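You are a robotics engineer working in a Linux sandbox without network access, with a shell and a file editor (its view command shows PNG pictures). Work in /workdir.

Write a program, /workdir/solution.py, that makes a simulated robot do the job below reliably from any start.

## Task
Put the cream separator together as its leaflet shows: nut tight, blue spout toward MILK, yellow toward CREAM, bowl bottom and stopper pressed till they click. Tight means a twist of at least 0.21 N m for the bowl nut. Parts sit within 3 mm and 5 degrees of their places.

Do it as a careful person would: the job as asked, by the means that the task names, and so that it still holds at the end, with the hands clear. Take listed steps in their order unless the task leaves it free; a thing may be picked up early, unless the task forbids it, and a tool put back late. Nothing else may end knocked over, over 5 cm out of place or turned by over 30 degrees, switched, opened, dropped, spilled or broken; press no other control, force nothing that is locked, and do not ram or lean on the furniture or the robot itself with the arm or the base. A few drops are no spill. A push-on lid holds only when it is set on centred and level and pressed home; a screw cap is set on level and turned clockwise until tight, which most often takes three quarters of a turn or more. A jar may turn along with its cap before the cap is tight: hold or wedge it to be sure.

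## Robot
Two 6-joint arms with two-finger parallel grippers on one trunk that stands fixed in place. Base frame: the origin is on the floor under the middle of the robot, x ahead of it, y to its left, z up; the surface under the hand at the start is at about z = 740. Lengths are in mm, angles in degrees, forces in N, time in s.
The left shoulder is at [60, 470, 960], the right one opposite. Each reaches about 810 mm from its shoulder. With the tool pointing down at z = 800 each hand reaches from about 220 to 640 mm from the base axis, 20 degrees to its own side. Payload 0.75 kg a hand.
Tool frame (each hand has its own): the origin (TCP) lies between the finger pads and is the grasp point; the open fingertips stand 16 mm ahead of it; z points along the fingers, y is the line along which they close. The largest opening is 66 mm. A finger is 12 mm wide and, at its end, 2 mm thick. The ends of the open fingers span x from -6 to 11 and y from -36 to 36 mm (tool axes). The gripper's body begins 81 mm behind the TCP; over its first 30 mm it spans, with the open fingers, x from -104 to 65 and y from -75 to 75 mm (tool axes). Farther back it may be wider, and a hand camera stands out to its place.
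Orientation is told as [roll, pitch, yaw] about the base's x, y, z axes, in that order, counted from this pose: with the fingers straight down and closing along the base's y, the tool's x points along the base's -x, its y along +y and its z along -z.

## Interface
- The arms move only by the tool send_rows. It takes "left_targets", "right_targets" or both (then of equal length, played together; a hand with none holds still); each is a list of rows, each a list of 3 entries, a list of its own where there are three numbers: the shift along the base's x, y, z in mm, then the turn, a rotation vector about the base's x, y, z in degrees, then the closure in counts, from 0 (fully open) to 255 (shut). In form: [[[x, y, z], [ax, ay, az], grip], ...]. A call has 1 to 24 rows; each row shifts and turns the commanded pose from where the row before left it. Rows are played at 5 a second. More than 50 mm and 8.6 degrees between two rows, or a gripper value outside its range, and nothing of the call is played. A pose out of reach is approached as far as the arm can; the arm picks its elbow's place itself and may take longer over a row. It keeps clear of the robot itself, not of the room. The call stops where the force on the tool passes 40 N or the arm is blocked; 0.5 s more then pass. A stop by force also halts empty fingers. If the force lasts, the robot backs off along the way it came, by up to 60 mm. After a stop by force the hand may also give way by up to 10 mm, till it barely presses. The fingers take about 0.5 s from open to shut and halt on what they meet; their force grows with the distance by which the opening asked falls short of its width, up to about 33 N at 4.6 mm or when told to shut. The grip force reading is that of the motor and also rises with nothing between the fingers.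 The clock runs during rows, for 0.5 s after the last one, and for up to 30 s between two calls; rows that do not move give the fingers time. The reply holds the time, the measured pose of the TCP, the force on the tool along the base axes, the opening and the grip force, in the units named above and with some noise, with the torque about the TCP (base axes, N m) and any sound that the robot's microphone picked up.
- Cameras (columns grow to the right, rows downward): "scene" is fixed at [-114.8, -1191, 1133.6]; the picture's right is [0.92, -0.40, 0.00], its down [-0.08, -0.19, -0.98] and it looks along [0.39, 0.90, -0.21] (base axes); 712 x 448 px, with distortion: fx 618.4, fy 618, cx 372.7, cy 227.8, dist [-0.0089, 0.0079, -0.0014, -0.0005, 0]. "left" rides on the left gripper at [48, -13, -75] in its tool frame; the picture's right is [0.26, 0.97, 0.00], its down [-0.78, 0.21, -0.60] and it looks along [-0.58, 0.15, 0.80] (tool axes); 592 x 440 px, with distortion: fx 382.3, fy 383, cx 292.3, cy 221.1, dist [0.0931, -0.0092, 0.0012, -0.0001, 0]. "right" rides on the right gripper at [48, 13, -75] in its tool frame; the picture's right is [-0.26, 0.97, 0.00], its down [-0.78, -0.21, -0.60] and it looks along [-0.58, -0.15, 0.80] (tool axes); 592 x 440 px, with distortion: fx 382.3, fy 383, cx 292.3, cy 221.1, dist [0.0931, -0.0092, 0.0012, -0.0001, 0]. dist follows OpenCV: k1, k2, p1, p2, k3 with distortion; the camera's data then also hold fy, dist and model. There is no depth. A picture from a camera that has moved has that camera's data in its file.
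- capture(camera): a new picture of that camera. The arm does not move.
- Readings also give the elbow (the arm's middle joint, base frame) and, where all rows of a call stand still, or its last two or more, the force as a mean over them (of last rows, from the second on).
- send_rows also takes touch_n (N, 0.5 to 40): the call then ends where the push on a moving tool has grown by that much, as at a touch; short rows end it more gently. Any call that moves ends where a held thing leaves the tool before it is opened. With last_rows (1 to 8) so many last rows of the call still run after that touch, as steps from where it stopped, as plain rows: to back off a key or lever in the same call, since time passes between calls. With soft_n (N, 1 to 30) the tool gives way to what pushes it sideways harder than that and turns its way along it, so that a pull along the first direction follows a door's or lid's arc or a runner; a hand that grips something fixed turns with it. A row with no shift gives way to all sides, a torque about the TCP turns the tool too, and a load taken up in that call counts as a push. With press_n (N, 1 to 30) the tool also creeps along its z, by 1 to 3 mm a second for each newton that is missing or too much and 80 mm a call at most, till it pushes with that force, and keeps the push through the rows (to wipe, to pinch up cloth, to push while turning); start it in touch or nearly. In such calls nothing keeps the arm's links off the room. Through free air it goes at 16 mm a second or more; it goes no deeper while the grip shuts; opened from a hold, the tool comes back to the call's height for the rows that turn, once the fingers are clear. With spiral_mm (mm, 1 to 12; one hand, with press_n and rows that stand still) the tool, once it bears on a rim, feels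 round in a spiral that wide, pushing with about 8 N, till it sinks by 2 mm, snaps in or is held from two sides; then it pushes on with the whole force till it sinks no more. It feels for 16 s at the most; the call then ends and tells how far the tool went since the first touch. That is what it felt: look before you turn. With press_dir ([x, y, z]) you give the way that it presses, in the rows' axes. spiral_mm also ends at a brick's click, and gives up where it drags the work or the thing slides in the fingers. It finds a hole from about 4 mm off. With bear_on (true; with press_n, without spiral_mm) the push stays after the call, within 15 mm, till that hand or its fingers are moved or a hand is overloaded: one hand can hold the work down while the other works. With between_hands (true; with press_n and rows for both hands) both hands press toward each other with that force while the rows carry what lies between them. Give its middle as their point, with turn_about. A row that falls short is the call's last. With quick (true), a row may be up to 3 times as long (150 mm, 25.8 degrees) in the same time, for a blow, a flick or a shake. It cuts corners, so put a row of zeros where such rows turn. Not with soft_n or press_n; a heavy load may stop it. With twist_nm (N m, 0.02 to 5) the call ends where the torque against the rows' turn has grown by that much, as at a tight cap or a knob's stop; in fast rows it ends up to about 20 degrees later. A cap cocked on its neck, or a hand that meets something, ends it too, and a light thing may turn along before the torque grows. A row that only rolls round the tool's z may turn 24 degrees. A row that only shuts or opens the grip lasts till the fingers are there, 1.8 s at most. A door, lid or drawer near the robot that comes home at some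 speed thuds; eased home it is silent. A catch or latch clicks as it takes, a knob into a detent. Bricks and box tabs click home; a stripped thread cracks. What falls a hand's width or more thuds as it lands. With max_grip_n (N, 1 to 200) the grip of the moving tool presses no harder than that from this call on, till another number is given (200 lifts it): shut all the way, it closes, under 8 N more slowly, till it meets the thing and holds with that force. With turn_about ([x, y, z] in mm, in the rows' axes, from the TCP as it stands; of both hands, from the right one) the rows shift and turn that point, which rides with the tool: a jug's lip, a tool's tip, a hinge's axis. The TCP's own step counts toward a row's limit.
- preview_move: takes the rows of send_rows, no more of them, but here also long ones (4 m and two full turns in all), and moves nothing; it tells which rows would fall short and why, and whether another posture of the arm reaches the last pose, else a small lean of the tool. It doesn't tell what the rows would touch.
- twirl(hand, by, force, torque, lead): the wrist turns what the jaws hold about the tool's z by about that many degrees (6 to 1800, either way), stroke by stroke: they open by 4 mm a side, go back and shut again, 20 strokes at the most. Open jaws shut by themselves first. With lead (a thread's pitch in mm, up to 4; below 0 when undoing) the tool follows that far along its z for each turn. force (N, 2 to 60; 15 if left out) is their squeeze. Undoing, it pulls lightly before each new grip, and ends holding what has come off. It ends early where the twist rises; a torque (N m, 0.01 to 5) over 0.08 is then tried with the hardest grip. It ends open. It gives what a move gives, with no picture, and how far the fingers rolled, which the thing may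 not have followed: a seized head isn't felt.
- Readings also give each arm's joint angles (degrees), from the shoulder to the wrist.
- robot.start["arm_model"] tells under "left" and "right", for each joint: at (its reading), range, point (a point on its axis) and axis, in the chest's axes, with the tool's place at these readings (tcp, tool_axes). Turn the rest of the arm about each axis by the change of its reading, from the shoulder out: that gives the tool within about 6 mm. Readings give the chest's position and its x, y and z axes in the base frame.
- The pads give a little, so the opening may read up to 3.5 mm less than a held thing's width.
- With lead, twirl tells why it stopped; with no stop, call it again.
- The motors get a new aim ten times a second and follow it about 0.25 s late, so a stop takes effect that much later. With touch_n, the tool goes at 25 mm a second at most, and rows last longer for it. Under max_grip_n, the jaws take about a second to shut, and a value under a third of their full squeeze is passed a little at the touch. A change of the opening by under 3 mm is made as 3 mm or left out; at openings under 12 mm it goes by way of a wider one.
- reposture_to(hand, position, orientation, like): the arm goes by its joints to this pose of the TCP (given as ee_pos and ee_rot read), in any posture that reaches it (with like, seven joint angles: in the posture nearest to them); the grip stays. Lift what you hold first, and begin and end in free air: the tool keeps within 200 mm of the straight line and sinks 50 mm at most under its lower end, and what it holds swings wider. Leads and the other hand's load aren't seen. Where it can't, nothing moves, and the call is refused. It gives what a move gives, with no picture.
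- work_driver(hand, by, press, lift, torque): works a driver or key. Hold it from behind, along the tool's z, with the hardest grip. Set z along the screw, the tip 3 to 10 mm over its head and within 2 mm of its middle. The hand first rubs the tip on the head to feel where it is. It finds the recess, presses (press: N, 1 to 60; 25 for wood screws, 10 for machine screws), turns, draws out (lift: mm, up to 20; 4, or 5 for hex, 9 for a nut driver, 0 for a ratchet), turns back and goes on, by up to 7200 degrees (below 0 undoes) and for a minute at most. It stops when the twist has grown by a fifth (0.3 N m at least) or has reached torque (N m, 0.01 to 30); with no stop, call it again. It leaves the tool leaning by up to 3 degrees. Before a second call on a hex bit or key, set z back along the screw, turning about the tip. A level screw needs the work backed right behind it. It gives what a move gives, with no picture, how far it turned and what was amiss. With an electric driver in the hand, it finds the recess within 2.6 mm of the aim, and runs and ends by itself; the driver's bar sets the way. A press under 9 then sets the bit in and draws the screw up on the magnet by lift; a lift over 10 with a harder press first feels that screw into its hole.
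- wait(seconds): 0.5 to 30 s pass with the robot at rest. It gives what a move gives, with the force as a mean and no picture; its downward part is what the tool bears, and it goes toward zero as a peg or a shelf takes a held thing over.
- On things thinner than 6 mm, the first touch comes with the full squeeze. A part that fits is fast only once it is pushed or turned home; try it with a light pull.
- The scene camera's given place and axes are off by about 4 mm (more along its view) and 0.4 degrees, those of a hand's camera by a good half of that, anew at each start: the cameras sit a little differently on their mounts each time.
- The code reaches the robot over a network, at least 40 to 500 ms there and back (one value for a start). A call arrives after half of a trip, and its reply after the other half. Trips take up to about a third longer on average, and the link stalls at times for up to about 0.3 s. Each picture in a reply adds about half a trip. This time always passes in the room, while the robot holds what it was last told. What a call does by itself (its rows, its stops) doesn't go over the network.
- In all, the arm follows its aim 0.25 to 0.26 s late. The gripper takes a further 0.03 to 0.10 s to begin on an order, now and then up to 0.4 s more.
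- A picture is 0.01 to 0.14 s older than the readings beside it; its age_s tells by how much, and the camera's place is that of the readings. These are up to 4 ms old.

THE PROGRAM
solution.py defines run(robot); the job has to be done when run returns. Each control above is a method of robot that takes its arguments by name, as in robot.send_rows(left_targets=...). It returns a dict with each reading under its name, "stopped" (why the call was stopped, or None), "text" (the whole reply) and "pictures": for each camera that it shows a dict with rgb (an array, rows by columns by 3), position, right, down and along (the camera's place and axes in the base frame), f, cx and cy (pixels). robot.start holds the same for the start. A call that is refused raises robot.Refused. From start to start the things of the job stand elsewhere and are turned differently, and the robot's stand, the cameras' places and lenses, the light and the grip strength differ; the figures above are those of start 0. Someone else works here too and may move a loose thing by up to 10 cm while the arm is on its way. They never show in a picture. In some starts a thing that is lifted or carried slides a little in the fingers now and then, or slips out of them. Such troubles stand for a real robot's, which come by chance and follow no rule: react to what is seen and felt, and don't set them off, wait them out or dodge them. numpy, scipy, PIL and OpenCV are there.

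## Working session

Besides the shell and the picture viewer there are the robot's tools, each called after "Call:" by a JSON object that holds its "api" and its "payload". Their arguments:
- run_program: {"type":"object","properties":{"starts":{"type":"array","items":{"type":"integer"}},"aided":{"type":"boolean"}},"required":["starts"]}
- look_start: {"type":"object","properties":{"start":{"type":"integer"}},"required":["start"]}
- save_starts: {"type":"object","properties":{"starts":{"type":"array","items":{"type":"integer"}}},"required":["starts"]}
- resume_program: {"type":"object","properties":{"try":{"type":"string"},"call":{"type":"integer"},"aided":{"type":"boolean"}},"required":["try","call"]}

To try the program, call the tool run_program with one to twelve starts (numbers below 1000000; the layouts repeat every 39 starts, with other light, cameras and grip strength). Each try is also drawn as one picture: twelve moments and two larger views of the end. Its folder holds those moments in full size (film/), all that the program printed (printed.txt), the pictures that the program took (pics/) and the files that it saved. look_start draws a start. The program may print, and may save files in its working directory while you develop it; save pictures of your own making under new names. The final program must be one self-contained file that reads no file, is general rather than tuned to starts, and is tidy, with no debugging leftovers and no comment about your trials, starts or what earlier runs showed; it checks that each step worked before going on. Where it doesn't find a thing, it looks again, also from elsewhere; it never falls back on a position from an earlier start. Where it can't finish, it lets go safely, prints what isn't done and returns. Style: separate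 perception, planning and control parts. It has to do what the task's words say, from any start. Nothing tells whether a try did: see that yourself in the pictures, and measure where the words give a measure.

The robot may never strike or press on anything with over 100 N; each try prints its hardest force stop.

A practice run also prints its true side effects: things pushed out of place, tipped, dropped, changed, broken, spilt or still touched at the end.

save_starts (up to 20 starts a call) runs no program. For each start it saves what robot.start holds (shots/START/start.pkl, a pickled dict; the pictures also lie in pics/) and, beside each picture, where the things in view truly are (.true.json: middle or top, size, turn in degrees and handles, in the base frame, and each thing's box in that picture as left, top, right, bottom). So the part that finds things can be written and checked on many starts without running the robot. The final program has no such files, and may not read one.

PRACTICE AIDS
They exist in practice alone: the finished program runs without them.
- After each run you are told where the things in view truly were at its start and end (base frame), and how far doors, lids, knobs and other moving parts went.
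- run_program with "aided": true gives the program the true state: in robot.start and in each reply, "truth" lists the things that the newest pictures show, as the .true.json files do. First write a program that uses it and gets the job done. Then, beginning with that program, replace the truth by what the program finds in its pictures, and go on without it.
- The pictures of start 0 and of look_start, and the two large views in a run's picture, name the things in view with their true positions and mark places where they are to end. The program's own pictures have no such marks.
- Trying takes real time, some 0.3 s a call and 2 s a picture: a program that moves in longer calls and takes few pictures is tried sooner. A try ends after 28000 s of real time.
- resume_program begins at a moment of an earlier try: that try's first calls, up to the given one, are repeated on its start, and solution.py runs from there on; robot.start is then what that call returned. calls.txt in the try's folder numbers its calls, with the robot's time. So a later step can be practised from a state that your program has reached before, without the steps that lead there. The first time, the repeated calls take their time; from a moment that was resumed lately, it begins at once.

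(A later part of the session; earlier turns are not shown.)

```bash
cd /workdir; cat src/50_control.py; sed -n 1,300p src/60_skills.py
```

```text
# ======================================================================================
# Control: one arm
# ======================================================================================

class Stopped(Trouble):
    """The robot ended a move early."""


class Link:
    """The line to the robot; keeps the newest readings."""

    def __init__(self, robot):
        self.robot = robot
        self.readings = robot.start
        self.heard = []

    @property
    def clicked(self):
        return any("click" in sound or "snap" in sound for sound in self.heard)

    def call(self, control, **arguments):
        try:
            reply = getattr(self.robot, control)(**arguments)
        except self.robot.Refused as refusal:
            raise Trouble(f"the robot refused {control}: {refusal}") from refusal
        if "time_s" in reply:
            self.readings = reply
        if reply.get("heard"):
            self.heard.append(str(reply["heard"]))
        return reply


class Arm:
    """Moves one hand to true poses.

    A joint sags under the arm's weight, and it only starts once its command leads it by its friction band. The
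    arm keeps count of each joint's command, adds sag and band to it, and learns from where the joints come to rest.
    """

    SAG = np.array([0.73, 0.4, 0.2]) * DEG
    BAND = np.array([0.11, 0.2, 0.45, 0.18, 0.24, 0.12]) * DEG
    STICKING = np.array([0.1, 0.15, 0.13, 0.15, 0.15, 0.15]) * DEG
    STILL = np.array([0.025, 0.03, 0.04, 0.07, 0.06, 0.15]) * DEG
    STIFFNESS = np.array([60.0, 350, 260, 80, 75, 20])
    FULL_OPENING = 66.0

    def __init__(self, link, side):
        start = link.robot.start
        self.link, self.side = link, side
        self.model = ArmModel(start["arm_model"][side], np.array(start["chest position"]))
        self.grip = 0
        self.q = self._read_joints()
        self.bias = np.zeros(6)
        self.trust = np.zeros(6)
        self.sent = self.q + self._rest(self.q)

    def reading(self, name):
        return self.link.readings[f"{self.side}_{name}"]

    def read_pose(self):
        rotation = Rotation.from_euler("xyz", self.reading("ee_rot"), degrees=True).as_matrix()
        return pose(self.reading("ee_pos"), rotation) @ pointing_down()

    def _read_joints(self):
        return self.model.read_joints(self.read_pose())

    @property
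    def pose(self):
        return self.model.hand_pose(self.q)

    @property
    def opening(self):
        return self.reading("opening")

    @property
    def force(self):
        return np.array(self.reading("ft_force"))

    @property
    def twist(self):
        """The torque against turning clockwise about the fingers' direction."""
        return -np.array(self.reading("wrist_torque")) @ self.read_pose()[:3, 2]

    def refresh(self):
        self.q = self._read_joints()

    def _rest(self, q):
        """The command's lead that just holds the joints where they are."""
        lead = self.bias.copy()
        lead[self.model.SAGGING] -= self.SAG * self.model.loads(q)
        return lead

    def _band(self, q):
        return self.BAND + np.eye(6)[1] * 0.5 * DEG * abs(self.model.loads(q)[0])

    @property
    def slack(self):
        """The part of the command's lead that friction and contacts take up."""
        return wrap(self.sent - self.q - self._rest(self.q))

    def _rows(self, commands):
        """Rows that take the command from where it stands through these joint angles."""
        tools = self.model.read_pose(np.vstack([self.sent, commands]))
        rows = []
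        for before, after in zip(tools, tools[1:]):
            step = difference(after, before) / [1, 1, 1, DEG, DEG, DEG]
            count = int(max(np.linalg.norm(step[:3]) / 48, np.linalg.norm(step[3:]) / 8.3)) + 1
            rows += [[(step[:3] / count).tolist(), (step[3:] / count).tolist(), self.grip]] * count
        return rows

    def command(self, commands, **options):
        """Plays joint commands as they are."""
        rows = self._rows(commands)
        for first in range(0, len(rows), 24):
            reply = self.link.call("send_rows", **{self.side + "_targets": rows[first:first + 24]}, **options)
            stop = reply["stopped"] or next((str(reply[key]) for key in reply if "out of reach" in key), None)
            if stop:
                self.lose_count()
                raise Stopped(f"the {self.side} arm: {stop}")
        self.refresh()
        self.sent = commands[-1]

    def lose_count(self):
        """After a stop, or a move that the robot made by itself, the command's place is not known."""
        self.refresh()
        self.bias, self.trust = np.zeros(6), np.zeros(6)
        self.sent = self.q + self._rest(self.q)

    def follow(self, path, free=True, **options):
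        """Runs through joint angles. With free, nothing but friction is taken to hold the joints back."""
        if np.isnan(path).any():
            raise Trouble(f"the {self.side} arm can't reach there")
        self.refresh()
        slack, mark = self.slack, self.q.copy()
        way, since, commands = np.zeros(6), self.q.copy(), []
        for q in path:
            moves = np.abs(q - mark) > self.STILL
            new_way = np.where(moves, np.sign(q - mark), way)
            since = np.where(new_way != way, mark, since)
            way, mark = new_way, np.where(moves, q, mark)
            band, long = self._band(mark), np.clip(np.abs(mark - since) / (3 * DEG), 0, 1)
            pushing = way * np.clip(way * slack, band * (0.8 + 0.2 * long), band + self.STICKING * (1 - long))
            slack = np.where(moves, pushing, slack)
            commands.append(mark + self._rest(mark) + slack)
        self.command(np.array(commands), **options)
        if free:
            sliding = way * (self.q - since) > 0.25 * DEG
            self.trust = np.where(sliding, np.minimum(self.trust + 1, 3), self.trust)
            band = self._band(self.q)
            beyond = self.slack - np.clip(self.slack, -band - self.STICKING, band + self.STICKING)
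            self.bias += np.where(sliding, (self.slack - way * band) / np.maximum(self.trust, 1), beyond / 2)

    @staticmethod
    def _shares(count):
        """Shares of a way in even steps that shorten at the end."""
        steps = np.r_[np.ones(count - 1), 0.65, 0.35] if count > 1 else np.ones(1)
        return np.cumsum(steps) / steps.sum()

    def line(self, goal, step=25.0, free=True):
        """A straight move of the hand."""
        self.refresh()
        start = self.pose
        way = difference(goal, start)
        count = int(max(np.linalg.norm(way[:3]) / step, np.linalg.norm(way[3:]) / (5 * DEG))) + 1
        path = self.model.joints(np.array([nudged(start, way * s) for s in self._shares(count)]))
        self.follow(path, free)

    def retreat(self, goal, free=True):
        """A straight move as far towards a pose as the arm reaches."""
        poses = nudged(self.pose, np.outer(np.linspace(1, 0.2, 5), difference(goal, self.pose)))
        for hand in poses[np.isfinite(self.model.joints(poses)).all(axis=1)][:1]:
            self.line(hand, free=free)

    def settle(self, goal, point=(0, 0, 0), across=0.8, up=1.0):
        """A straight move, repeated until a point of the hand frame is within the tolerances of its goal."""
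        point = np.asarray(point, float)
        for done in range(7):
            self.line(goal)
            miss = (apply(self.pose, point) - apply(goal, point)) / (1 + 0.15 * done)
            askew = np.linalg.norm(difference(self.pose, goal)[3:])
            if (np.hypot(*miss[:2]) < across and abs(miss[2]) < up and askew < 0.8 * DEG) or np.linalg.norm(self.force) > 16:
                break

    def push(self, force, point):
        """Leans with this force on a point of the hand frame: each joint's command leads by what that takes."""
        self.refresh()
        torques = self.model.jacobian(self.q, apply(self.pose, point))[:3].T @ force / 1000
        lead = torques / self.STIFFNESS
        with suppress(Stopped):
            self.command([self.q + self._rest(self.q) + lead + np.clip(lead, -self._band(self.q), self._band(self.q))])

    def relax(self):
        self.push(np.zeros(3), np.zeros(3))

    def swing(self, postures):
        """A move through postures, straight in joint space from each to the next."""
        self.refresh()
        path, last = [], self.q
        for q in postures:
            way = difference(self.model.read_pose(q), self.model.read_pose(last))
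            count = int(max(np.linalg.norm(way[:3]) / 32, np.linalg.norm(way[3:]) / (6.5 * DEG),
                            np.abs(q - last).max() / (7 * DEG))) + 1
            path += [last + (q - last) * s for s in self._shares(count)]
            last = q
        self.follow(path)

    def set_opening(self, opening):
        """Moves the fingers; once more if the jolt of their touch has stopped them."""
        self.refresh()
        self.grip = int(np.clip(round(255 * (1 - opening / self.FULL_OPENING)), 0, 255))
        try:
            self.command([self.sent])
        except Stopped:
            self.command([self.sent])


# ======================================================================================
# Control: moving about and looking
# ======================================================================================

class Explorer:
    """Both arms with their cameras, and what they know of the table. One arm works at a time."""

    SURVEY = {"right": ((330, -520), (570, -500), (570, -290), (330, -310), (330, -100), (570, -90)),
              "left": ((330, 260), (600, 300), (540, 170), (570, 0), (330, 50))}

    def __init__(self, robot):
        self.link = Link(robot)
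        self.arms = {side: Arm(self.link, side) for side in HANDS}
        self.cameras = {side: Camera(arm.model, robot.start["pictures"][side], arm.read_pose())
                        for side, arm in self.arms.items()}
        self.scene = Scene(list(self.cameras.values()))
        self.side = "left"
        self.load = None

    @property
    def arm(self):
        return self.arms[self.side]

    @property
    def planner(self):
        return Planner(self.cameras, self.scene.things + self.scene.fixtures)

    def travel(self, q):
        arm = self.arm
        arm.refresh()
        if np.isnan(q).any():
            raise Trouble(f"the {self.side} arm can't reach there")
        arm.swing(self.planner.route(self.side, arm.q, q, arm.opening, self.load))

    def go_to(self, hand):
        self.travel(self.arm.model.joints(hand))

    def open_up(self):
        """Opens the fingers as wide as there is room for, which clears the camera's view."""
        arm, planner = self.arm, self.planner
        for opening in np.arange(arm.FULL_OPENING, arm.opening + 3, -8):
            if planner.gaps(self.side, arm.q[None], opening)[0] > 7:
                return arm.set_opening(opening)

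    def park(self):
        shoulder = self.arm.model.shoulder
        outwards = 15 * DEG * np.sign(shoulder[1])
        self.go_to(pose(shoulder + [250, 250 * outwards, 10], pointing_down(outwards)))

    def use(self, side):
        """Takes the other arm out of the way first."""
        if side != self.side:
            self.park()
            self.side = side

    def picture(self):
        data = self.link.call("capture", camera=self.side)["pictures"][self.side]
        return Picture.read(self.cameras[self.side], data, self.arm.opening)

    def look(self):
        picture = self.picture()
        self.scene.update(picture)
        return picture

    def go_see(self, point, distance, sides=HANDS, shun=(), side_on=UP):
        """Takes a camera to where it shows the point; False if there is no such place."""
        postures = {side: self.arms[side].q for side in sides}
        view = self.planner.view(postures, point, distance, shun, side_on)
        if view is not None:
            self.use(view[0])
            self.travel(view[1])
            self.open_up()
        return view is not None

    def survey(self):
        """Looks over the table, which also calibrates cameras and arms. Returns the pictures."""
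        self.scene.fixtures = [Thing("leaflet", shift(600, y, TABLE), None) for y in (-430, 0, 430)]
        pictures = []
        for side, spots in self.SURVEY.items():
            own = [self.picture() for spot in spots if self.go_see(np.r_[spot, TABLE], 310, [side])]
            self.cameras[side].find_mount(own)
            pictures += own
        self.scene.survey(pictures)
        return pictures

    def search(self, kinds, views):
        """Looks from place after place until no thing of these kinds is missing. Returns the pictures."""
        pictures = []
        for done in range(views):
            if not set(kinds) & set(self.scene.missing()):
                break
            spot = self.scene.likeliest_spot()
            note("search", missing=self.scene.missing(), spot=spot)
            if self.go_see(spot, (270, 220)[done % 2], shun=[picture.eye[:3, 3] for picture in pictures]):
                pictures.append(self.look())
                note("searched", missing=self.scene.missing(), draw=(pictures[-1], [(t.shape, t.pose) for t in self.scene.things if t.shown_in(pictures[-1])]))
                for kind in self.scene.lost(kinds):
                    if (lead := self.scene.trace(kind, pictures[-1:])) is not None:
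                        self.look_round(kind, lead, pictures[-1:])
            for kind in self.scene.lost(kinds) if done == 1 else ():
                self.look_round(kind, self.scene.summit(), [])
            self.scene.rule_out(spot)
        return pictures

    def look_round(self, kind, point, pictures):
        """Looks at a point from side after side, until two pictures agree on a lost part."""
        while self.scene.lost([kind]) and len(pictures) < 4:
            if not self.go_see(point, 220, shun=[picture.eye[:3, 3] for picture in pictures]):
                break
            pictures.append(self.look())
            if self.scene.lost([kind]):
                self.scene.trace(kind, pictures)

    def find_nozzle(self, thing):
        """Looks at a thing until it is plain which way it points."""
        eyes = []
        while thing.turn_unknown and len(eyes) < 4 and self.go_see(thing.place + 30 * UP, 280, shun=eyes):
            eyes.append(self.look().eye[:3, 3])
            note("nozzle", votes=thing.votes.max())


# ======================================================================================
# Control: taking, lowering and letting go
# ======================================================================================

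class Handler(Explorer):
    """Handles parts. The load is the held part's kind and its pose in the hand frame."""

    PUSHES = (8, 14, 19, 23, 27, 31, 35, 39)

    def __init__(self, robot):
        super().__init__(robot)
        self.grip = None
        self.clear_height = 0.0

    @property
    def load_pose(self):
        return self.arm.pose @ self.load[1]

    @property
    def foot(self):
        return self.load[1][:3, 3]

    @property
    def height(self):
        return self.load_pose[2, 3] - TABLE

    def hand_for(self, at):
        return at @ inverse(self.load[1])

    def _set_load(self, load):
        self.load, self.scene.in_hand = load, load and load[0]

    def _feels_load(self):
        return -4 < self.arm.opening - self.grip.width < 2.5 and self.arm.opening > 0.25 * self.grip.width

    def grasp(self, thing, carry):
        self.use(carry.side)
        arm, self.grip = self.arm, carry.grip
        self.go_to(thing.pose @ carry.pick @ shift(z=-APPROACH))
        self.open_up()
        thing = self._sight_before_grip(thing)
        arm.set_opening(carry.grip.wide)
        arm.line(thing.pose @ carry.pick @ shift(z=-24))
        thing = self._sight_before_grip(thing, sure=True)
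        goal = thing.pose @ carry.pick
        for back in (12, 5):
            arm.line(goal @ shift(z=-back))
        arm.settle(goal, across=1.3)
        note("at grip", miss=difference(arm.pose, goal))
        self.scene.remove(thing)
        self._set_load((thing.kind, inverse(arm.pose) @ thing.pose))
        self.clear_height = thing.place[2] + self.planner.rise(thing) - TABLE
        arm.set_opening(0)
        note("closed", miss=difference(arm.pose, goal), opening=arm.opening, width=carry.grip.width, f=arm.force)
        if not self._feels_load():
            raise Trouble(f"the fingers closed to {arm.opening:.1f} mm")
        self._set_load((thing.kind, inverse(carry.place) if thing.kind == "stopper" else inverse(arm.pose) @ thing.pose))

    def take(self, thing, carry):
        self.grasp(thing, carry)
        self.lift_clear()
        self.inspect()

    def _sight_before_grip(self, thing, sure=False):
        planned, picture = thing.pose, self.look()
        note("before grip", there=thing in self.scene.things, fresh=thing.shown_in(picture), s=thing.sightings and thing.sightings[-1].support, share=thing.sightings and thing.sightings[-1].share, off=difference(thing.pose, planned), votes=thing.votes.max(), draw=(picture, [(thing.shape, thing.pose)]))
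        if thing.shown_in(picture):
            thing = self.scene.renew(thing)
        elif not sure or thing not in self.scene.things:
            self.scene.remove(thing)
            self.scene.suspect(thing.place)
            raise Trouble("the part isn't where it was")
        if np.linalg.norm(difference(thing.pose, planned)[3:]) > 10 * DEG:
            raise Trouble("the part points another way than it seemed to")
        return thing

    def inspect(self):
        """Finds how the load lies in the hand, and refines the scene with the same picture. False if it isn't seen."""
        picture, (kind, in_hand) = self.picture(), self.load
        if not self._feels_load():
            raise Trouble("the part has left the fingers")
        seen = find_held(picture, Thing(kind, self.arm.model.hand_pose(picture.q) @ in_hand, None))
        if seen:
            self._set_load((kind, seen.in_hand))
            self.scene.update(picture, [Thing(kind, seen.pose, None)])
        return bool(seen)

    def sink(self, at, near=0.7):
        """Lowers the load until it is near a pose, or something bears it. Returns how far above that it stays."""
        tries = 0
        while tries < 2 and (above := self.load_pose[2, 3] - at[2, 3]) > near:
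            self.arm.line(self.hand_for(shift(z=max(above - 8, 0) - 1) @ at), step=4, free=False)
            note("in", miss=difference(self.load_pose, at), f=self.arm.force)
            tries = tries + 1 if above - (self.load_pose[2, 3] - at[2, 3]) < 1 else 0
        return self.load_pose[2, 3] - at[2, 3]

    def lift_clear(self):
        """Draws the load up, off what it stood on."""
        hand, at, way = self.arm.pose, self.load_pose, self.clear_height - self.height
        for z in np.linspace(0, way, int(way // 27) + 2)[1:] if way > 3 else ():
            self.arm.line(lifted(hand, at, z), step=9, free=False)

    def let_go(self):
        arm = self.arm
        arm.relax()
        arm.set_opening(self.grip.narrow)
        self._set_load(None)
        self.back_off()

    def back_off(self):
        arm = self.arm
        hand = arm.pose
        for back in (8, 20, 45):
            arm.retreat(hand @ shift(z=-back))
        self.open_up()

    def set_down(self, spot, place):
        """Sets the load on the table, with the hand about at the pose place on it."""
        kind, hand = self.load[0], spot.pose @ place

        def aim():
            return spot.pose if SHAPES[kind].boxes else aimed(pose(spot.pose[:3, 3], hand @ self.load[1]), spot.pose[:3, 2])

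        self.go_to(self.hand_for(shift(z=spot.above) @ aim()))
        self.clear_height = self.height
        self.inspect()
        self.arm.line(self.hand_for(shift(z=14) @ aim()))
        self.arm.line(self.hand_for(shift(z=5) @ aim()))
        if self.sink(aim()) > 7:
            raise Trouble("something lies where the part was to be set down")
        thing = Thing.on_table(kind, self.load_pose)
        thing.pose = aimed(self.load_pose, thing.pose[:3, 2])
        self.let_go()
        self.scene.things.append(thing)
        if not thing.shown_in(self.look()):
            self.scene.remove(thing)
            self.scene.suspect(thing.place)

    def press(self, point, lowest):
        """Pushes a point of the hand frame down harder and harder until it clicks, but not below lowest."""
        arm = self.arm
        for force in self.PUSHES:
            if self.link.clicked or arm.force[2] > 33 or apply(arm.pose, point)[2] < lowest:
                break
            arm.push(-force * UP, point)
            note("push", F=force, z=apply(arm.pose, point)[2] - TABLE, f=arm.force)
        arm.relax()


# ======================================================================================
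# Control: the assembly
# ======================================================================================

class Assembler(Handler):
    """Works through the leaflet's steps."""

    PITCH = 1.8
    TIGHT = 0.21
    AMPLE = 1.5 * TIGHT

    def __init__(self, robot):
        super().__init__(robot)
        self.base = self.milk = self.area = None
        self.topmost = None
        self.attempt = 0

    # ---------------------------------------------------------------- finding out

    def prepare(self):
        pictures = self.survey()
        pictures += self.search(["base"], 8)
        for base in self.scene.all_of("base"):
            pictures += [self.picture() for side in HANDS[::-1] if self.go_see(base.place, 290, [side])]
            self.scene.survey(pictures)
        if not self.scene.all_of("base"):
            raise Trouble("the separator's base isn't to be seen")
        self.base = self.scene.all_of("base")[0]
```

```bash
cd /workdir; sed -n 301,770p src/60_skills.py
```

```text
        self.base.placed = True
        self.scene.fixtures = [find_leaflet(self.base, pictures)]
        pictures += self.search(KINDS, 14)
        self.scene.fixtures += [Thing("rest", pose(np.r_[ring.place[:2], TABLE]), None)
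                                for ring in self.scene.all_of("ring")]
        self.area = self.scene.outline()
        for around in np.array([180, 140, 220, 90, 270, 0]) * DEG:
            self.milk = milk_heading(self.base, pictures)
            if self.milk is not None:
                return
            if self.go_see(self.base.place + 25 * UP, 210, side_on=unit(np.array([np.cos(around), np.sin(around), 0.9]))):
                pictures.append(self.look())
        raise Trouble("the label on the base can't be read")

    def candidates(self, step):
        """The loose things that would do for a step."""
        loose = self.scene.loose(step.kind)
        if step.kind != "disc" or not loose:
            return loose
        if "disc" in self.scene.missing():
            brass = [disc for disc in loose if disc.paleness < 0.35]
        else:
            brass = [min(loose, key=lambda disc: disc.paleness)]
        return [disc for disc in loose if (disc in brass) == ("brass" in step.name)]

    def on_stack(self, kind):
        return [thing for thing in self.scene.all_of(kind) if thing.placed][-1]

    def seat(self, step, give=0.0):
        """The pose of a step's part at home on the part that it fits onto, and by give nearer the base's axis."""
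        off = (self.on_stack(step.onto).place - self.base.place)[:2]
        return shift(*unit(off) * max(np.linalg.norm(off) - give, 0)) @ seat_of(step, self.base, self.milk)

    # ---------------------------------------------------------------- fetching

    def fetch(self, step):
        """Takes a step's part so that it can go to its seat, if need be by way of a spot on the table."""
        goal = goal_of(step, self.base, self.milk)
        for hop in range(4):
            self.search([step.kind], 14)
            for thing in self.candidates(step):
                self.find_nozzle(thing)
            planner, things = self.planner, self.candidates(step)
            if not things:
                raise Trouble("the part isn't to be seen")
            carry, thing = min(((planner.carry(thing, goal), thing) for thing in things),
                               key=lambda option: option[0].cost if option[0] else np.inf)
            direct = carry.cost if carry else np.inf
            relay = direct > 3.5 + 2 * hop and planner.relay(thing, goal, self.area, planner)
            note("plan", direct=direct, relay=relay and relay[0], side=carry and carry.side, tilt=carry and np.arccos(-carry.place[2, 2]) / DEG)
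            if relay and relay[0] + 2 < direct:
                self.move(thing, *relay[1:])
            elif carry:
                self.take(thing, carry)
                return goal, carry
            else:
                break
        raise Trouble("no arm can bring the part to its place")

    def move(self, thing, spot, carry):
        note("move", kind=thing.kind, start=thing.place, to=spot.pose[:3, 3], side=carry.side, cost=carry.cost)
        self.take(thing, carry)
        self.set_down(spot, carry.place)

    def planner_before(self, step):
        """A planner for the table as it will be when a step is due."""
        earlier = STEPS[len([thing for thing in self.scene.things if thing.placed]) - 1:STEPS.index(step)]
        stacked = [Thing(other.kind, seat_of(other, self.base, self.milk), None) for other in earlier]
        for thing in stacked:
            thing.placed = True
        used = {other.kind for other in earlier} - {step.kind}
        return self.planner.changed([thing for kind in used for thing in self.scene.loose(kind)], stacked)

    def make_room(self, step):
        """Moves away later parts that would be hard to get at once this step's part is on."""
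        following = STEPS[STEPS.index(step) + 1:]
        self.search([later.kind for later in following], 6)
        for later in following:
            for thing in self.candidates(later) if later.kind != step.kind else ():
                if np.linalg.norm(thing.place - self.base.place) > 230:
                    continue
                due = self.planner_before(later)
                if due.pick_cost(thing) < 4:
                    continue
                now, then = self.planner.pick_cost(thing), self.planner_before(following[0]).pick_cost(thing)
                note("room", kind=thing.kind, now=now, then=then)
                if now < 3 or now + 0.3 < then:
                    relay = self.planner.relay(thing, goal_of(later, self.base, self.milk), self.area, due)
                    if relay:
                        self.move(thing, *relay[1:])

    # ---------------------------------------------------------------- fitting

    def insert(self, step, goal, carry):
        """Brings the load over its seat and lowers it onto that, feeling round if it catches on a rim."""
        arm, hand = self.arm, goal.pose @ carry.place
        end = step.seat + step.drop + step.thread

        def aim(height, off=(0, 0)):
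            seat = self.seat(step, give=0.5 if height > step.entry else 1.2)
            turned = seat if SHAPES[step.kind].boxes else aimed(hand @ self.load[1], UP)
            return pose(np.r_[seat[:2, 3] + off, TABLE + height], turned)

        top = end + goal.above
        self.go_to(self.hand_for(aim(top)))
        self.clear_height = top
        if not self.inspect():
            raise Trouble("the part doesn't show in the hand")
        for z in sorted({top - 7, *np.arange(step.entry + 8, top - 15, 22)}, reverse=True):
            arm.line(self.hand_for(aim(z)), step=12)
            note("down", z=z, miss=difference(self.load_pose, aim(z)), f=arm.force)
        offs = twist_grid(*[steps(3, 0.25)] * 2)[:, :2]
        odds = np.exp(-(offs ** 2).sum(axis=1) / 2.5)
        for _ in range(14):
            off = offs[odds.argmax()]
            self.inspect()
            arm.settle(self.hand_for(aim(step.entry + 2.5, off)), self.foot)
            note("entry", miss=difference(self.load_pose, aim(step.entry + 2.5)), f=arm.force)
            if step.kind == "ring":
                return arm.settle(self.hand_for(aim(end)), self.foot)
            above = self.load_pose
            arm.line(self.hand_for(aim(step.entry - 4.5, off)), step=4, free=False)
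            note("in", miss=difference(self.load_pose, aim(step.entry - 4)), f=arm.force)
            tried = ((above + self.load_pose) / 2 - aim(top))[:2, 3]
            odds *= 1 - 0.7 * np.exp(-((offs - tried) ** 2).sum(axis=1) / 1.7)
            if self.height < step.entry - 1.7:
                short = self.sink(aim(end), 2 if step.drop else 0.7)
                aside = np.linalg.norm((self.load_pose - aim(end))[:2, 3])
                if short < min((step.entry - end) / 2, 4) and (not step.thread or aside < 3.2):
                    return
            arm.line(self.hand_for(aim(step.entry + 7)), step=6, free=False)
        raise Trouble("the part doesn't go down to its seat")

    def find_seated(self, step, picture):
        """A step's part as the picture shows it on or near its seat, or None."""
        thing = Thing(step.kind, self.seat(step), None)
        if step.kind == "stopper" and unit(picture.eye[:3, 3] - thing.place)[2] > np.cos(8 * DEG):
            return None
        others = [other for other in self.scene.things if other.placed and other is not self.topmost]
        found = find_near(picture, thing, others, 3 if step.play else 1.5, 7 + step.thread)
        note("seated", off=found and difference(found.pose, thing.pose), draw=(picture, [(thing.shape, found.pose)] if found else []))
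        return found

    def sight_seated(self, step):
        """Looks for a step's part on the stack, from where the hand is and then from better places."""
        seat, shape, found = self.seat(step), SHAPES[step.kind], []
        top = apply(seat, np.array([50 * bool(shape.boxes), 0, shape.height]))
        eyes = [top + 190 * UP]
        for attempt in range(3):
            if attempt and not self.go_see(top, 190, shun=eyes):
                break
            picture = self.picture()
            eyes.append(picture.eye[:3, 3])
            thing = self.find_seated(step, picture)
            self.scene.update(picture)
            found += [thing] if thing else []
            if thing and (is_down(thing, seat) or len(found) > 1):
                return thing
        return found[0] if found else None

    # ---------------------------------------------------------------- the nut

    def turn_nut(self, nut, sweep, **options):
        """Turns the hand about the nut's axis, clockwise, and follows the thread."""
        arm = self.arm
        angles = np.linspace(0, sweep, int(abs(sweep) / (8 * DEG)) + 2)[1:]
        poses = about(nut.pose, -angles) @ arm.pose
        poses[:, 2, 3] -= self.PITCH * np.maximum(angles, 0) / (2 * np.pi)
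        arm.follow(arm.model.joints(poses), free=sweep < 0, **options)

    def nip_up(self, nut, idle):
        """Turns by small steps, which bound the twist. Returns the twist that the nut has borne twice.

        The fingers slide over the knurls, so the twist that they pass on rises and falls.
        """
        twists = [0.0]
        while len(twists) < 2 or (len(twists) < 16 and sorted(twists)[-2] < self.AMPLE):
            self.turn_nut(nut, 4 * DEG)
            twists.append(self.arm.twist - idle)
        note("nip", twists=np.array(twists), idle=idle)
        return sorted(twists)[-2]

    def tighten(self, step):
        """Screws the nut down stroke by stroke, and nips it up."""
        nut, seat = self.find_seated(step, self.picture()) or self.sight_seated(step), self.seat(step)
        if nut is None:
            raise Trouble("the nut doesn't show on its thread")

        def raise_to(z):
            nut.pose = shift(z=np.clip(z - seat[2, 3], 0, step.thread)) @ seat

        raise_to(nut.place[2])
        side, hand, sweep = self.planner.stroke(nut)
        note("stroke", side=side, sweep=sweep / DEG, tilt=np.arccos(-hand[2, 2]) / DEG)
        self.use(side)
        arm, self.grip = self.arm, GRIPS["nut"]
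        self.go_to(nut.pose @ hand @ shift(z=-45))
        arm.set_opening(self.grip.narrow)
        arm.line(nut.pose @ hand @ shift(z=-15))
        snug, idle, nips = False, [0.06], []
        for _ in range(int(9 * 2 * np.pi / sweep) + 6):
            arm.settle(nut.pose @ hand, across=1.2, up=1.2)
            seen = self.find_seated(step, self.picture())
            if seen is not None:
                raise_to((seen.place[2] + nut.place[2]) / 2)
            arm.set_opening(0)
            if not self._feels_load():
                raise Trouble(f"the fingers closed to {arm.opening:.1f} mm")
            start = heading(arm.pose[:3, 1])
            if snug:
                nips.append(self.nip_up(nut, np.percentile(idle, 40)))
                if nips[-1] >= self.AMPLE or sum(nip > 1.15 * self.TIGHT for nip in nips) >= 3:
                    return self.let_go()
                snug = nips[-1] > 0.5 * self.TIGHT
            else:
                try:
                    self.turn_nut(nut, sweep, twist_nm=0.18)
                    idle.append(arm.twist)
                    snug = nut.place[2] < seat[2, 3] + 0.3
                except Stopped:
                    snug = True
                note("turned", twist=arm.twist, snug=snug, f=arm.force, z=nut.place[2] - TABLE)
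            turned = wrap(start - heading(arm.pose[:3, 1]) - sweep / 2) + sweep / 2
            raise_to(nut.place[2] - self.PITCH * turned / (2 * np.pi))
            arm.relax()
            arm.set_opening(self.grip.narrow)
            self.turn_nut(nut, -turned)
        raise Trouble("the nut doesn't get tight")

    # ---------------------------------------------------------------- the job

    def reach_down(self, side, hand):
        """Brings the shut fingers down to just above a pose."""
        self.use(side)
        self.arm.set_opening(0)
        self.go_to(shift(z=35) @ hand)
        self.arm.line(shift(z=12) @ hand)
        self.arm.settle(shift(z=4) @ hand)

    def withdraw(self, hand):
        for z in (10, 35):
            self.arm.retreat(shift(z=z) @ hand, free=z > 10)
        self.open_up()

    def press_home(self, thing):
        """Presses on the top of a part on the stack with the shut fingers."""
        top = apply(thing.pose, thing.shape.height * UP)
        side, hand = self.planner.poke(top, [self.topmost])
        self.reach_down(side, hand)
        self.arm.line(shift(z=-2) @ hand, step=4, free=False)
        note("poked", z=self.arm.pose[2, 3] - TABLE, miss=difference(self.arm.pose, hand), f=self.arm.force)
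        self.press(apply(inverse(hand), top), top[2] - 8)
        self.withdraw(hand)

    def nudge_ring(self, ring, seat):
        """Pushes the low side of a ring that hangs on the boss inwards, so that its high side slips off that."""
        low = heading(ring.pose[:3, 2])
        inwards = -np.array([np.cos(low), np.sin(low), 0])
        foot = max(ring.place[2] - ring.shape.radius * np.sin(lean(ring.pose)), seat[2, 3])
        way = 11 + max((seat[:3, 3] - ring.place) @ inwards, 0)
        beside = np.r_[seat[:2, 3], foot + 1.5] - (ring.shape.radius - 0.5 + way) * inwards
        side, hand = self.planner.poke(beside, [self.base, self.on_stack("bottom"), self.topmost], low + np.array([90, -90]) * DEG)
        self.reach_down(side, hand)
        self.arm.settle(hand)
        for inside in (way - 5, way, 0):
            self.arm.line(pose(inside * inwards) @ hand, step=4, free=False)
            note("nudge", miss=difference(self.arm.pose, pose(inside * inwards) @ hand), low=low / DEG, f=self.arm.force)
        self.withdraw(hand)

    def put_on(self, step):
        self.make_room(step)
        self.insert(step, *self.fetch(step))
        if step.clicks and step.onto == "base":
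            self.press(self.foot, TABLE + step.seat - 3)
        if step.thread:
            self.arm.push(-4 * UP, self.foot)
            self.turn_nut(Thing(step.kind, aimed(self.load_pose, UP), None), 60 * DEG)
        self.let_go()
        self.stack(step)

    def stack(self, step):
        """Enters a step's part in the scene as standing in its seat."""
        self.topmost = Thing(step.kind, self.seat(step), spread(1, 1, 0.5))
        self.topmost.placed = True
        self.scene.things.append(self.topmost)

    def finish(self, step):
        """Tightens or presses home a part that is on the stack, and checks by sight that it sits in its place."""
        if step.thread:
            self.tighten(step)
        seat, thing = self.seat(step), self.sight_seated(step)
        if thing and step.clicks and not self.link.clicked:
            self.press_home(thing)
            if not self.link.clicked:
                raise Trouble("the part doesn't click")
            thing = self.sight_seated(step)
        for _ in range(4):
            if thing and step.kind == "ring" and not is_down(thing, seat):
                self.nudge_ring(thing, seat)
                thing = self.sight_seated(step)
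        if not thing or not is_down(thing, seat):
            raise Trouble("the part doesn't show in its seat")
        if step.play:
            note("misfit", share=misfit(thing, seat_of(step, self.base, self.milk)), off=difference(thing.pose, seat_of(step, self.base, self.milk)))
            if not self.sits_well(step, thing):
                raise Trouble("the part stands askew in its seat")
            self.topmost.pose = pose(np.r_[thing.place[:2], seat[2, 3]], aimed(thing.pose, UP))

    def sits_well(self, step, thing):
        """At first, leaves a good margin for what comes on top."""
        allowed = min(0.75 + 0.05 * self.attempt, 0.9) if step.play else np.inf
        return is_down(thing, self.seat(step)) and misfit(thing, seat_of(step, self.base, self.milk)) < allowed

    def free_hand(self):
        """Sets down what the hand holds, or else opens it, and takes it away from things."""
        arm = self.arm
        arm.relax()
        if self.load and self._feels_load():
            self.lift_clear()
            self.inspect()
            spot = self.planner.refuge(self.side, Thing(self.load[0], self.load_pose, None), self.load[1], self.grip, self.area)
            return self.set_down(*spot)
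        self.drop_load()

    def drop_load(self):
        arm = self.arm
        if self.load:
            self.scene.suspect(self.load_pose[:3, 3])
        self._set_load(None)
        if arm.opening < arm.FULL_OPENING - 2:
            arm.set_opening(max(arm.opening, self.grip.narrow))
            self.back_off()

    def recover(self, step):
        """After a trouble: frees the hand and finds out whether the step's part has stayed on the stack."""
        try:
            self.free_hand()
        except Trouble as trouble:
            print(f"{step.name}: {trouble}")
            self.drop_load()
        if self.topmost is None and step.kind in self.scene.missing():
            self.stack(step)
        if self.topmost is not None:
            thing = self.sight_seated(step)
            if not (thing and (self.sits_well(step, thing) or step.clicks or step.thread or step.kind == "ring")):
                self.scene.things.remove(self.topmost)
                self.topmost = None
                if thing:
                    self.scene.add_loose(thing)
                else:
                    self.scene.suspect(self.base.place)

    def do(self, step):
        self.topmost = None
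        self.link.heard.clear()
        for self.attempt in range(10):
            try:
                if self.attempt:
                    self.recover(step)
                if self.topmost is None:
                    self.put_on(step)
                return self.finish(step)
            except Trouble as trouble:
                print(f"{step.name}: {trouble}")
                note("TROUBLE", why=str(trouble))
        raise Trouble(f"gave up on the {step.name}")

    # ---------------------------------------------------------------- the last check

    def sight_stack(self):
        """Looks at the stack from each nozzle's side. The hidden float is taken to have moved with its chamber."""
        pictures = []
        for outwards in turn(2, self.milk + np.array([0, np.pi]))[:, :3, 0]:
            if self.go_see(self.base.place + 60 * outwards + 150 * UP, 280, side_on=unit(outwards + UP)):
                pictures.append(self.look())
        before = self.on_stack("chamber").place
        for kind in ("blue", "yellow", "chamber", "can"):
            thing = self.on_stack(kind)
            at = find_in_stack(pictures, thing, [other for other in self.scene.things if other is not thing])
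            if at is None:
                raise Trouble(f"the {STEP_OF[kind].name} doesn't show in its seat")
            thing.pose = at
        self.on_stack("float").pose = pose(self.on_stack("chamber").place - before) @ self.on_stack("float").pose
        self.on_stack("stopper").pose = self.seat(STEP_OF["stopper"])
        note("checked", draw=(pictures[0], [(t.shape, t.pose) for t in self.scene.things if t.kind in ("blue", "yellow", "can")]))
        note("checked2", draw=(pictures[-1], [(t.shape, t.pose) for t in self.scene.things if t.kind in ("blue", "yellow", "can")]))

    def turn_spout(self, spout, angle):
        side, hands = self.planner.swivel(spout, angle)
        note("swivel", side=side, angle=angle / DEG, tilt=np.arccos(-hands[0][2, 2]) / DEG, hand=hands[0][:3, 2])
        self.reach_down(side, hands[0])
        self.arm.follow(self.arm.model.joints(hands), free=False)
        note("swivelled", miss=difference(self.arm.pose, hands[-1]), f=self.arm.force)
        clear = about(spout.pose, -np.sign(angle) * 7 * DEG) @ hands[-1]
        self.arm.line(clear, step=5, free=False)
        self.withdraw(clear)

    def centre_stack(self):
        """Slides the can towards the axis, and a little beyond. The parts under it follow within their play."""
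        step, chamber, can = STEP_OF["can"], self.on_stack("chamber"), self.on_stack("can")
        way = (self.base.place - (chamber.place + self.on_stack("float").place) / 2)[:2]
        carry = self.planner.carry(can, Goal(can.pose, 0))
        if carry is None:
            raise Trouble("no arm can take hold of the can")
        self.scene.things.remove(can)
        self.scene.add_loose(Thing("can", can.pose, None))
        try:
            self.grasp(self.scene.loose("can")[0], carry)
            self.inspect()
            for beyond in (1.2, 0):
                place = np.r_[chamber.place[:2] + way + beyond * unit(way), TABLE + step.seat + step.drop]
                self.arm.settle(self.hand_for(pose(place, aimed(self.load_pose, UP))), self.foot, across=0.6, up=2)
                note("centred", at=self.load_pose[:3, 3] - self.base.place, aim=place - self.base.place, f=self.arm.force)
        finally:
            self.let_go()
            self.scene.things = [thing for thing in self.scene.things if thing.kind != "can"] + [can]

    def trim(self):
        """Checks the parts with play once more, since pressing may have shifted or turned them, and sets them right."""
        for done in range(8):
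            try:
                self.sight_stack()
                misses = {step: difference(self.on_stack(step.kind).pose, seat_of(step, self.base, self.milk)) for step in STEPS if step.play}
                note("misses", **{step.kind: miss[[0, 1, 5]] / [1, 1, DEG] for step, miss in misses.items()})
                shifted = max(np.hypot(*miss[:2]) for miss in misses.values()) / 3
                spout = max((STEP_OF["blue"], STEP_OF["yellow"]), key=lambda step: abs(misses[step][5]))
                turned = abs(misses[spout][5]) / (5 * DEG)
                if max(shifted, turned) < min(0.78 + 0.03 * done, 0.9):
                    return
                if turned > shifted:
                    self.turn_spout(self.on_stack(spout.kind), -misses[spout][5])
                else:
                    self.centre_stack()
            except Trouble as trouble:
                print(f"last check: {trouble}")
                note("TROUBLE", why=str(trouble))
                self.drop_load()
        raise Trouble("the parts don't all stand true in their seats")

    def stand_back(self):
        """Lets go of everything and takes both hands away."""
        for action in (self.free_hand, self.drop_load, self.park):
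            try:
                action()
            except Trouble as trouble:
                print(f"while standing back: {trouble}")


def run(robot):
    assembler = Assembler(robot)
    left = [step.name for step in STEPS] + ["last check"]
    try:
        assembler.prepare()
        for step in STEPS:
            assembler.do(step)
            left.pop(0)
        assembler.trim()
        left.pop(0)
    except Exception as trouble:
        print(trouble)
        note("FAULT", why=traceback.format_exc())
    assembler.stand_back()
    print("Not done: " + ", ".join(left) if left else "The separator is put together.")
```

```bash
cd /workdir; ls runs | tail -14; cat runs/039_start216/printed.txt | head; grep -n "inks" runs/039_start216/notes.txt | head -20; ls runs/039_start216/pics | head -60; cat dev/lib.py dev/t55.py dev/build.sh
```

```text
037_start207
038_start201
039_start210
039_start211
039_start212
039_start213
039_start214
039_start215
039_start216
039_start217
039_start218
039_start219
039_start220
039_start221
the label on the base can't be read
Not done: bowl bottom, rubber ring, first steel disc, second steel disc, third steel disc, brass disc, bowl hood, bowl nut, blue spout, yellow spout, float chamber, float, milk can, stopper, last check
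1:[30] inks front=-179.75 inks=[0.0, 0.0]
2:[30] inks front=0.25 inks=[0.0, 0.0]
3:[32] inks front=-179.75 inks=[0.0, 0.0]
4:[32] inks front=0.25 inks=[0.0, 0.0]
5:[34] inks front=180.00 inks=[0.0, 0.0]
6:[34] inks front=360.00 inks=[0.0, 0.0]
7:[36] inks front=180.00 inks=[0.0, 0.0]
8:[36] inks front=360.00 inks=[0.0, 0.0]
9:[38] inks front=180.00 inks=[0.0, 0.0]
10:[38] inks front=360.00 inks=[0.0, 0.0]
11:[41] inks front=-0.25 inks=[0.0, 0.0]
12:[41] inks front=179.75 inks=[0.0, 0.0]
000_left.json
000_left.png
000_right.json
000_right.png
000_scene.json
000_scene.png
004_right.json
004_right.png
006_right.json
006_right.png
009_right.json
009_right.png
011_right.json
011_right.png
014_right.json
014_right.png
016_right.json
016_right.png
020_left.json
020_left.png
023_left.json
023_left.png
025_left.json
025_left.png
028_left.json
028_left.png
030_left.json
030_left.png
033_left.json
033_left.png
038_right.json
038_right.png
041_right.json
041_right.png
043_right.json
043_right.png
046_right.json
046_right.png
048_right.json
048_right.png
052_right.json
052_right.png
055_right.json
055_right.png
import sys,glob,pickle,json,time
sys.path.insert(0,'/workdir/dev')
from sheet import sheet
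from prof import NAMES, objects
for f in sorted(glob.glob('/workdir/src/*.py')):
    exec(compile(open(f).read(),f,'exec'))
np.set_printoptions(precision=2,suppress=True,linewidth=220)
def truth(s):
    T={}
    for f in glob.glob(f'/workdir/shots/{s%39}/pics/*.true.json'):
        for t in json.load(open(f))['things']: T[(t['name'],tuple(t['centre']))]=t
    return list(T.values())
def read_pose(st,h):
    return pose(st[h+'_ee_pos'],Rotation.from_euler('xyz',st[h+'_ee_rot'],degrees=True).as_matrix())@pointing_down()
def load(path):
    L=pickle.load(open(path,'rb')); st=L['start']; cams={}
    for h in HANDS:
        cams[h]=Camera(ArmModel(st['arm_model'][h],np.array(st['chest position'])),st['pictures'][h],read_pose(st,h))
    P=[Picture.read(cams[e['cam']],e['pic'],e['state'][e['cam']+'_opening']) for e in L['log'] if 'pic' in e]
    return L,cams,P
def draw(p,items,s=1,mask=False):
    im=p.rgb.astype(np.uint8)
    if mask: im=im.copy(); im[p.usable==0,2]=120
    im=cv2.resize(im,None,fx=s,fy=s,interpolation=cv2.INTER_CUBIC)
    for it in items:
        shape,at=it[:2]; col=it[2] if len(it)>2 else (0,255,255)
        X,_,_=p.contour(shape,at,4,())
        for u,v in (p.pixels(apply(at,X))+.5)*s-.5: cv2.circle(im,(int(round(u)),int(round(v))),1 if s>2 else 0,col,-1)
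    return im[::-1,::-1]
exec(compile(open('/workdir/dev/harness.py').read(),'harness','exec'))
def note(what,draw=None,**k): os.environ.get("NOTE") and print(what,k)
def calls(run):
    f=open(sorted(glob.glob(f'/workdir/runs/{run}*'))[0]+'/calls.pkl','rb'); out=[]
    while True:
        try: out.append(pickle.load(f))
        except EOFError: return out
def pics(run,w,a=0,b=10**9):
    return {n:Picture.read(w.cameras[x['camera']],k['pic'],k['state'][x['camera']+'_opening']) for n,c,x,k in calls(run) if c=='capture' and a<=n<=b}
def ck(run,name): return restore(sorted(glob.glob(f'/workdir/runs/{run}*'))[0]+f'/ck_{name}.pkl')
from t5 import *
for d in sorted(sum([glob.glob(f'../runs/{p}*') for p in sys.argv[1:]],[])):
    run=d[8:]; s=int(run.split('start')[1])
    w=restore(d+'/ck_step0.pkl')
    P=list(pics(run,w,0,40).values())[:11]
    for c in w.cameras.values(): c.model.errors[:]=0
    sc=Scene(list(w.cameras.values())); t0=time.time(); sc.survey(P); report(sc,s)
    print('    both:',[t.kind for t in sc.things if len({x.camera for x in t.sightings})>1],round(time.time()-t0),flush=True)
#!/bin/bash
# build.sh [dev run file]
cd /workdir
if [ -z "$1" ]; then cat src/*.py | grep -v '^ *note(' > solution.py; else cat src/*.py dev/harness.py $1 > solution.py; fi
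python -m py_compile solution.py
```

```bash
cd /workdir; cat dev/harness.py dev/full.py dev/drops.py; ls runs/039_start216 runs/039_start216/pics | tail -30; python - <<'E'
import cv2,glob,numpy as np
fs=sorted(glob.glob('runs/039_start216/pics/0*_*t.png'))[-8:]
ims=[cv2.imread(f)[::-1,::-1] for f in fs]
im=np.vstack([np.hstack(ims[:3]),np.hstack(ims[3:6])]); cv2.imwrite('pics/a.png',im); print(fs)
E
```

```text
import pickle, time, os, traceback
np.set_printoptions(precision=2,suppress=True,linewidth=220)
class DEV: n=0; calls=0; link=None; log=[]; t0=time.time(); quiet=False
def dev_draw(p,items,s=1):
    im=cv2.resize(p.rgb.astype(np.uint8),None,fx=s,fy=s,interpolation=cv2.INTER_CUBIC)
    for shape,at in items:
        X,_,_=p.contour(shape,at,4,())
        for u,v in (p.pixels(apply(at,X))+.5)*s-.5: cv2.circle(im,(int(round(u)),int(round(v))),0,(0,255,255),-1)
    return im[::-1,::-1]
def note(what,draw=None,**k):
    out=[]
    for a,v in k.items():
        if isinstance(v,np.ndarray) and v.shape==(6,) and not a.startswith('q'): v=v/[1,1,1,DEG,DEG,DEG]
        if isinstance(v,np.ndarray) and a.startswith('q'): v=v/DEG
        out.append(f'{a}={v:.2f}' if isinstance(v,(float,np.floating)) else f'{a}={v}')
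    if draw:
        cv2.imwrite(f'n{DEV.calls:04d}_{what.replace(" ","_")}.jpg',dev_draw(*draw)[:,:,::-1])
    line=f'[{DEV.calls}] {what} '+' '.join(out)
    open('notes.txt','a').write(line+'\n')
_call=Link.call
def _logged(self,control,**a):
    r=_call(self,control,**a); DEV.calls+=1
    keep={k:v for k,v in r.items() if k not in('pictures','truth')}
    if control=='capture': keep['pic']=r['pictures'][a['camera']]; keep['state']={k:v for k,v in self.readings.items() if k not in('pictures','truth')}
    pickle.dump((DEV.calls,control,a,keep),open('calls.pkl','ab'))
    odd={k:v for k,v in r.items() if not k.startswith(('left_','right_','chest','right joints','left joints','stops so far','stopped in')) and k not in('text','time_s','pictures','truth') and v}
    if odd: note('reply',**{k.replace(' ','_'):v for k,v in odd.items()})
    return r
Link.call=_logged
class _P(pickle.Pickler):
    def persistent_id(s,o):
        if isinstance(o,type) and globals().get(o.__name__) is o: return ('g',o.__name__)
        if isinstance(o,Shape):
            for k,v in SHAPES.items():
                if v is o: return ('s',k)
        if isinstance(o,Link): return ('l',)
        if isinstance(o,Picture): return ('p',o.camera.model.shoulder[1]>0,o.rgb.astype(np.uint8),o.q,o.opening)
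class _U(pickle.Unpickler):
    def persistent_load(s,i):
        if i[0]=='p':
            p=Picture(None,*i[2:]); s.pics.append((p,'left' if i[1] else 'right')); return p
        return globals()[i[1]] if i[0]=='g' else SHAPES[i[1]] if i[0]=='s' else s.link
def save(w,name):
    _P(open(f'ck_{name}.pkl','wb')).dump((w,DEV.calls)); note('checkpoint '+name,call=DEV.calls,t=time.time()-DEV.t0)
def restore(path,robot=None):
    u=_U(open(path,'rb')); u.link=robot and Link(robot); u.pics=[]
    w,DEV.calls=u.load()
    for p,h in u.pics: p.camera=w.cameras[h]
    return w

_do=Assembler.do
def _do2(self,step):
    save(self,f'step{STEPS.index(step)}'); note('==== '+step.name); _do(self,step)
Assembler.do=_do2
def go_on(robot,run,k):
    import glob
    w=restore(sorted(glob.glob(f'/workdir/runs/{run}*'))[0]+f'/ck_step{k}.pkl',robot)
    try:
        for step in STEPS[k:]: w.do(step)
    except Trouble as t: print(t)
    w.stand_back()


DEV.drop=None; DEV.w=None
_take=Handler.take; _follow=Arm.follow; _let=Handler.let_go
def _take2(self,thing,carry):
    if DEV.w is None: DEV.rng=np.random.default_rng(int(abs(self.link.robot.start['left_ee_pos'][0]*10+self.base.place[1]*1000)))
    DEV.w=self; DEV.drop=None
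    self.grasp(thing,carry)
    if self.attempt==0 and DEV.rng.random()<.3: DEV.drop=int(DEV.rng.integers(6,36))
    self.lift_clear(); self.inspect()
Handler.take=_take2
def _let2(self): DEV.drop=None; _let(self)
Handler.let_go=_let2
def _follow2(self,path,free=True,**o):
    if DEV.drop is None or not DEV.w.load: return _follow(self,path,free,**o)
    if DEV.drop>len(path):
        DEV.drop-=len(path); return _follow(self,path,free,**o)
    n=max(DEV.drop,1); DEV.drop=None
    _follow(self,path[:n],free,**o)
    note('DROP',kind=DEV.w.load[0],at=DEV.w.load_pose[:3,3]-[0,0,740],axis=DEV.w.load_pose[:3,2],base=DEV.w.base.place[:2])
    self.set_opening(DEV.w.grip.narrow); self.link.call('wait',seconds=1.0); 
    if DEV.w.load_pose[2,3]>0: self.set_opening(0)
    raise Stopped('dropped by the test')
Arm.follow=_follow2
014_right.json
014_right.png
016_right.json
016_right.png
020_left.json
020_left.png
023_left.json
023_left.png
025_left.json
025_left.png
028_left.json
028_left.png
030_left.json
030_left.png
033_left.json
033_left.png
038_right.json
038_right.png
041_right.json
041_right.png
043_right.json
043_right.png
046_right.json
046_right.png
048_right.json
048_right.png
052_right.json
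052_right.png
055_right.json
055_right.png
['runs/039_start216/pics/033_left.png', 'runs/039_start216/pics/038_right.png', 'runs/039_start216/pics/041_right.png', 'runs/039_start216/pics/043_right.png', 'runs/039_start216/pics/046_right.png', 'runs/039_start216/pics/048_right.png', 'runs/039_start216/pics/052_right.png', 'runs/039_start216/pics/055_right.png']
```

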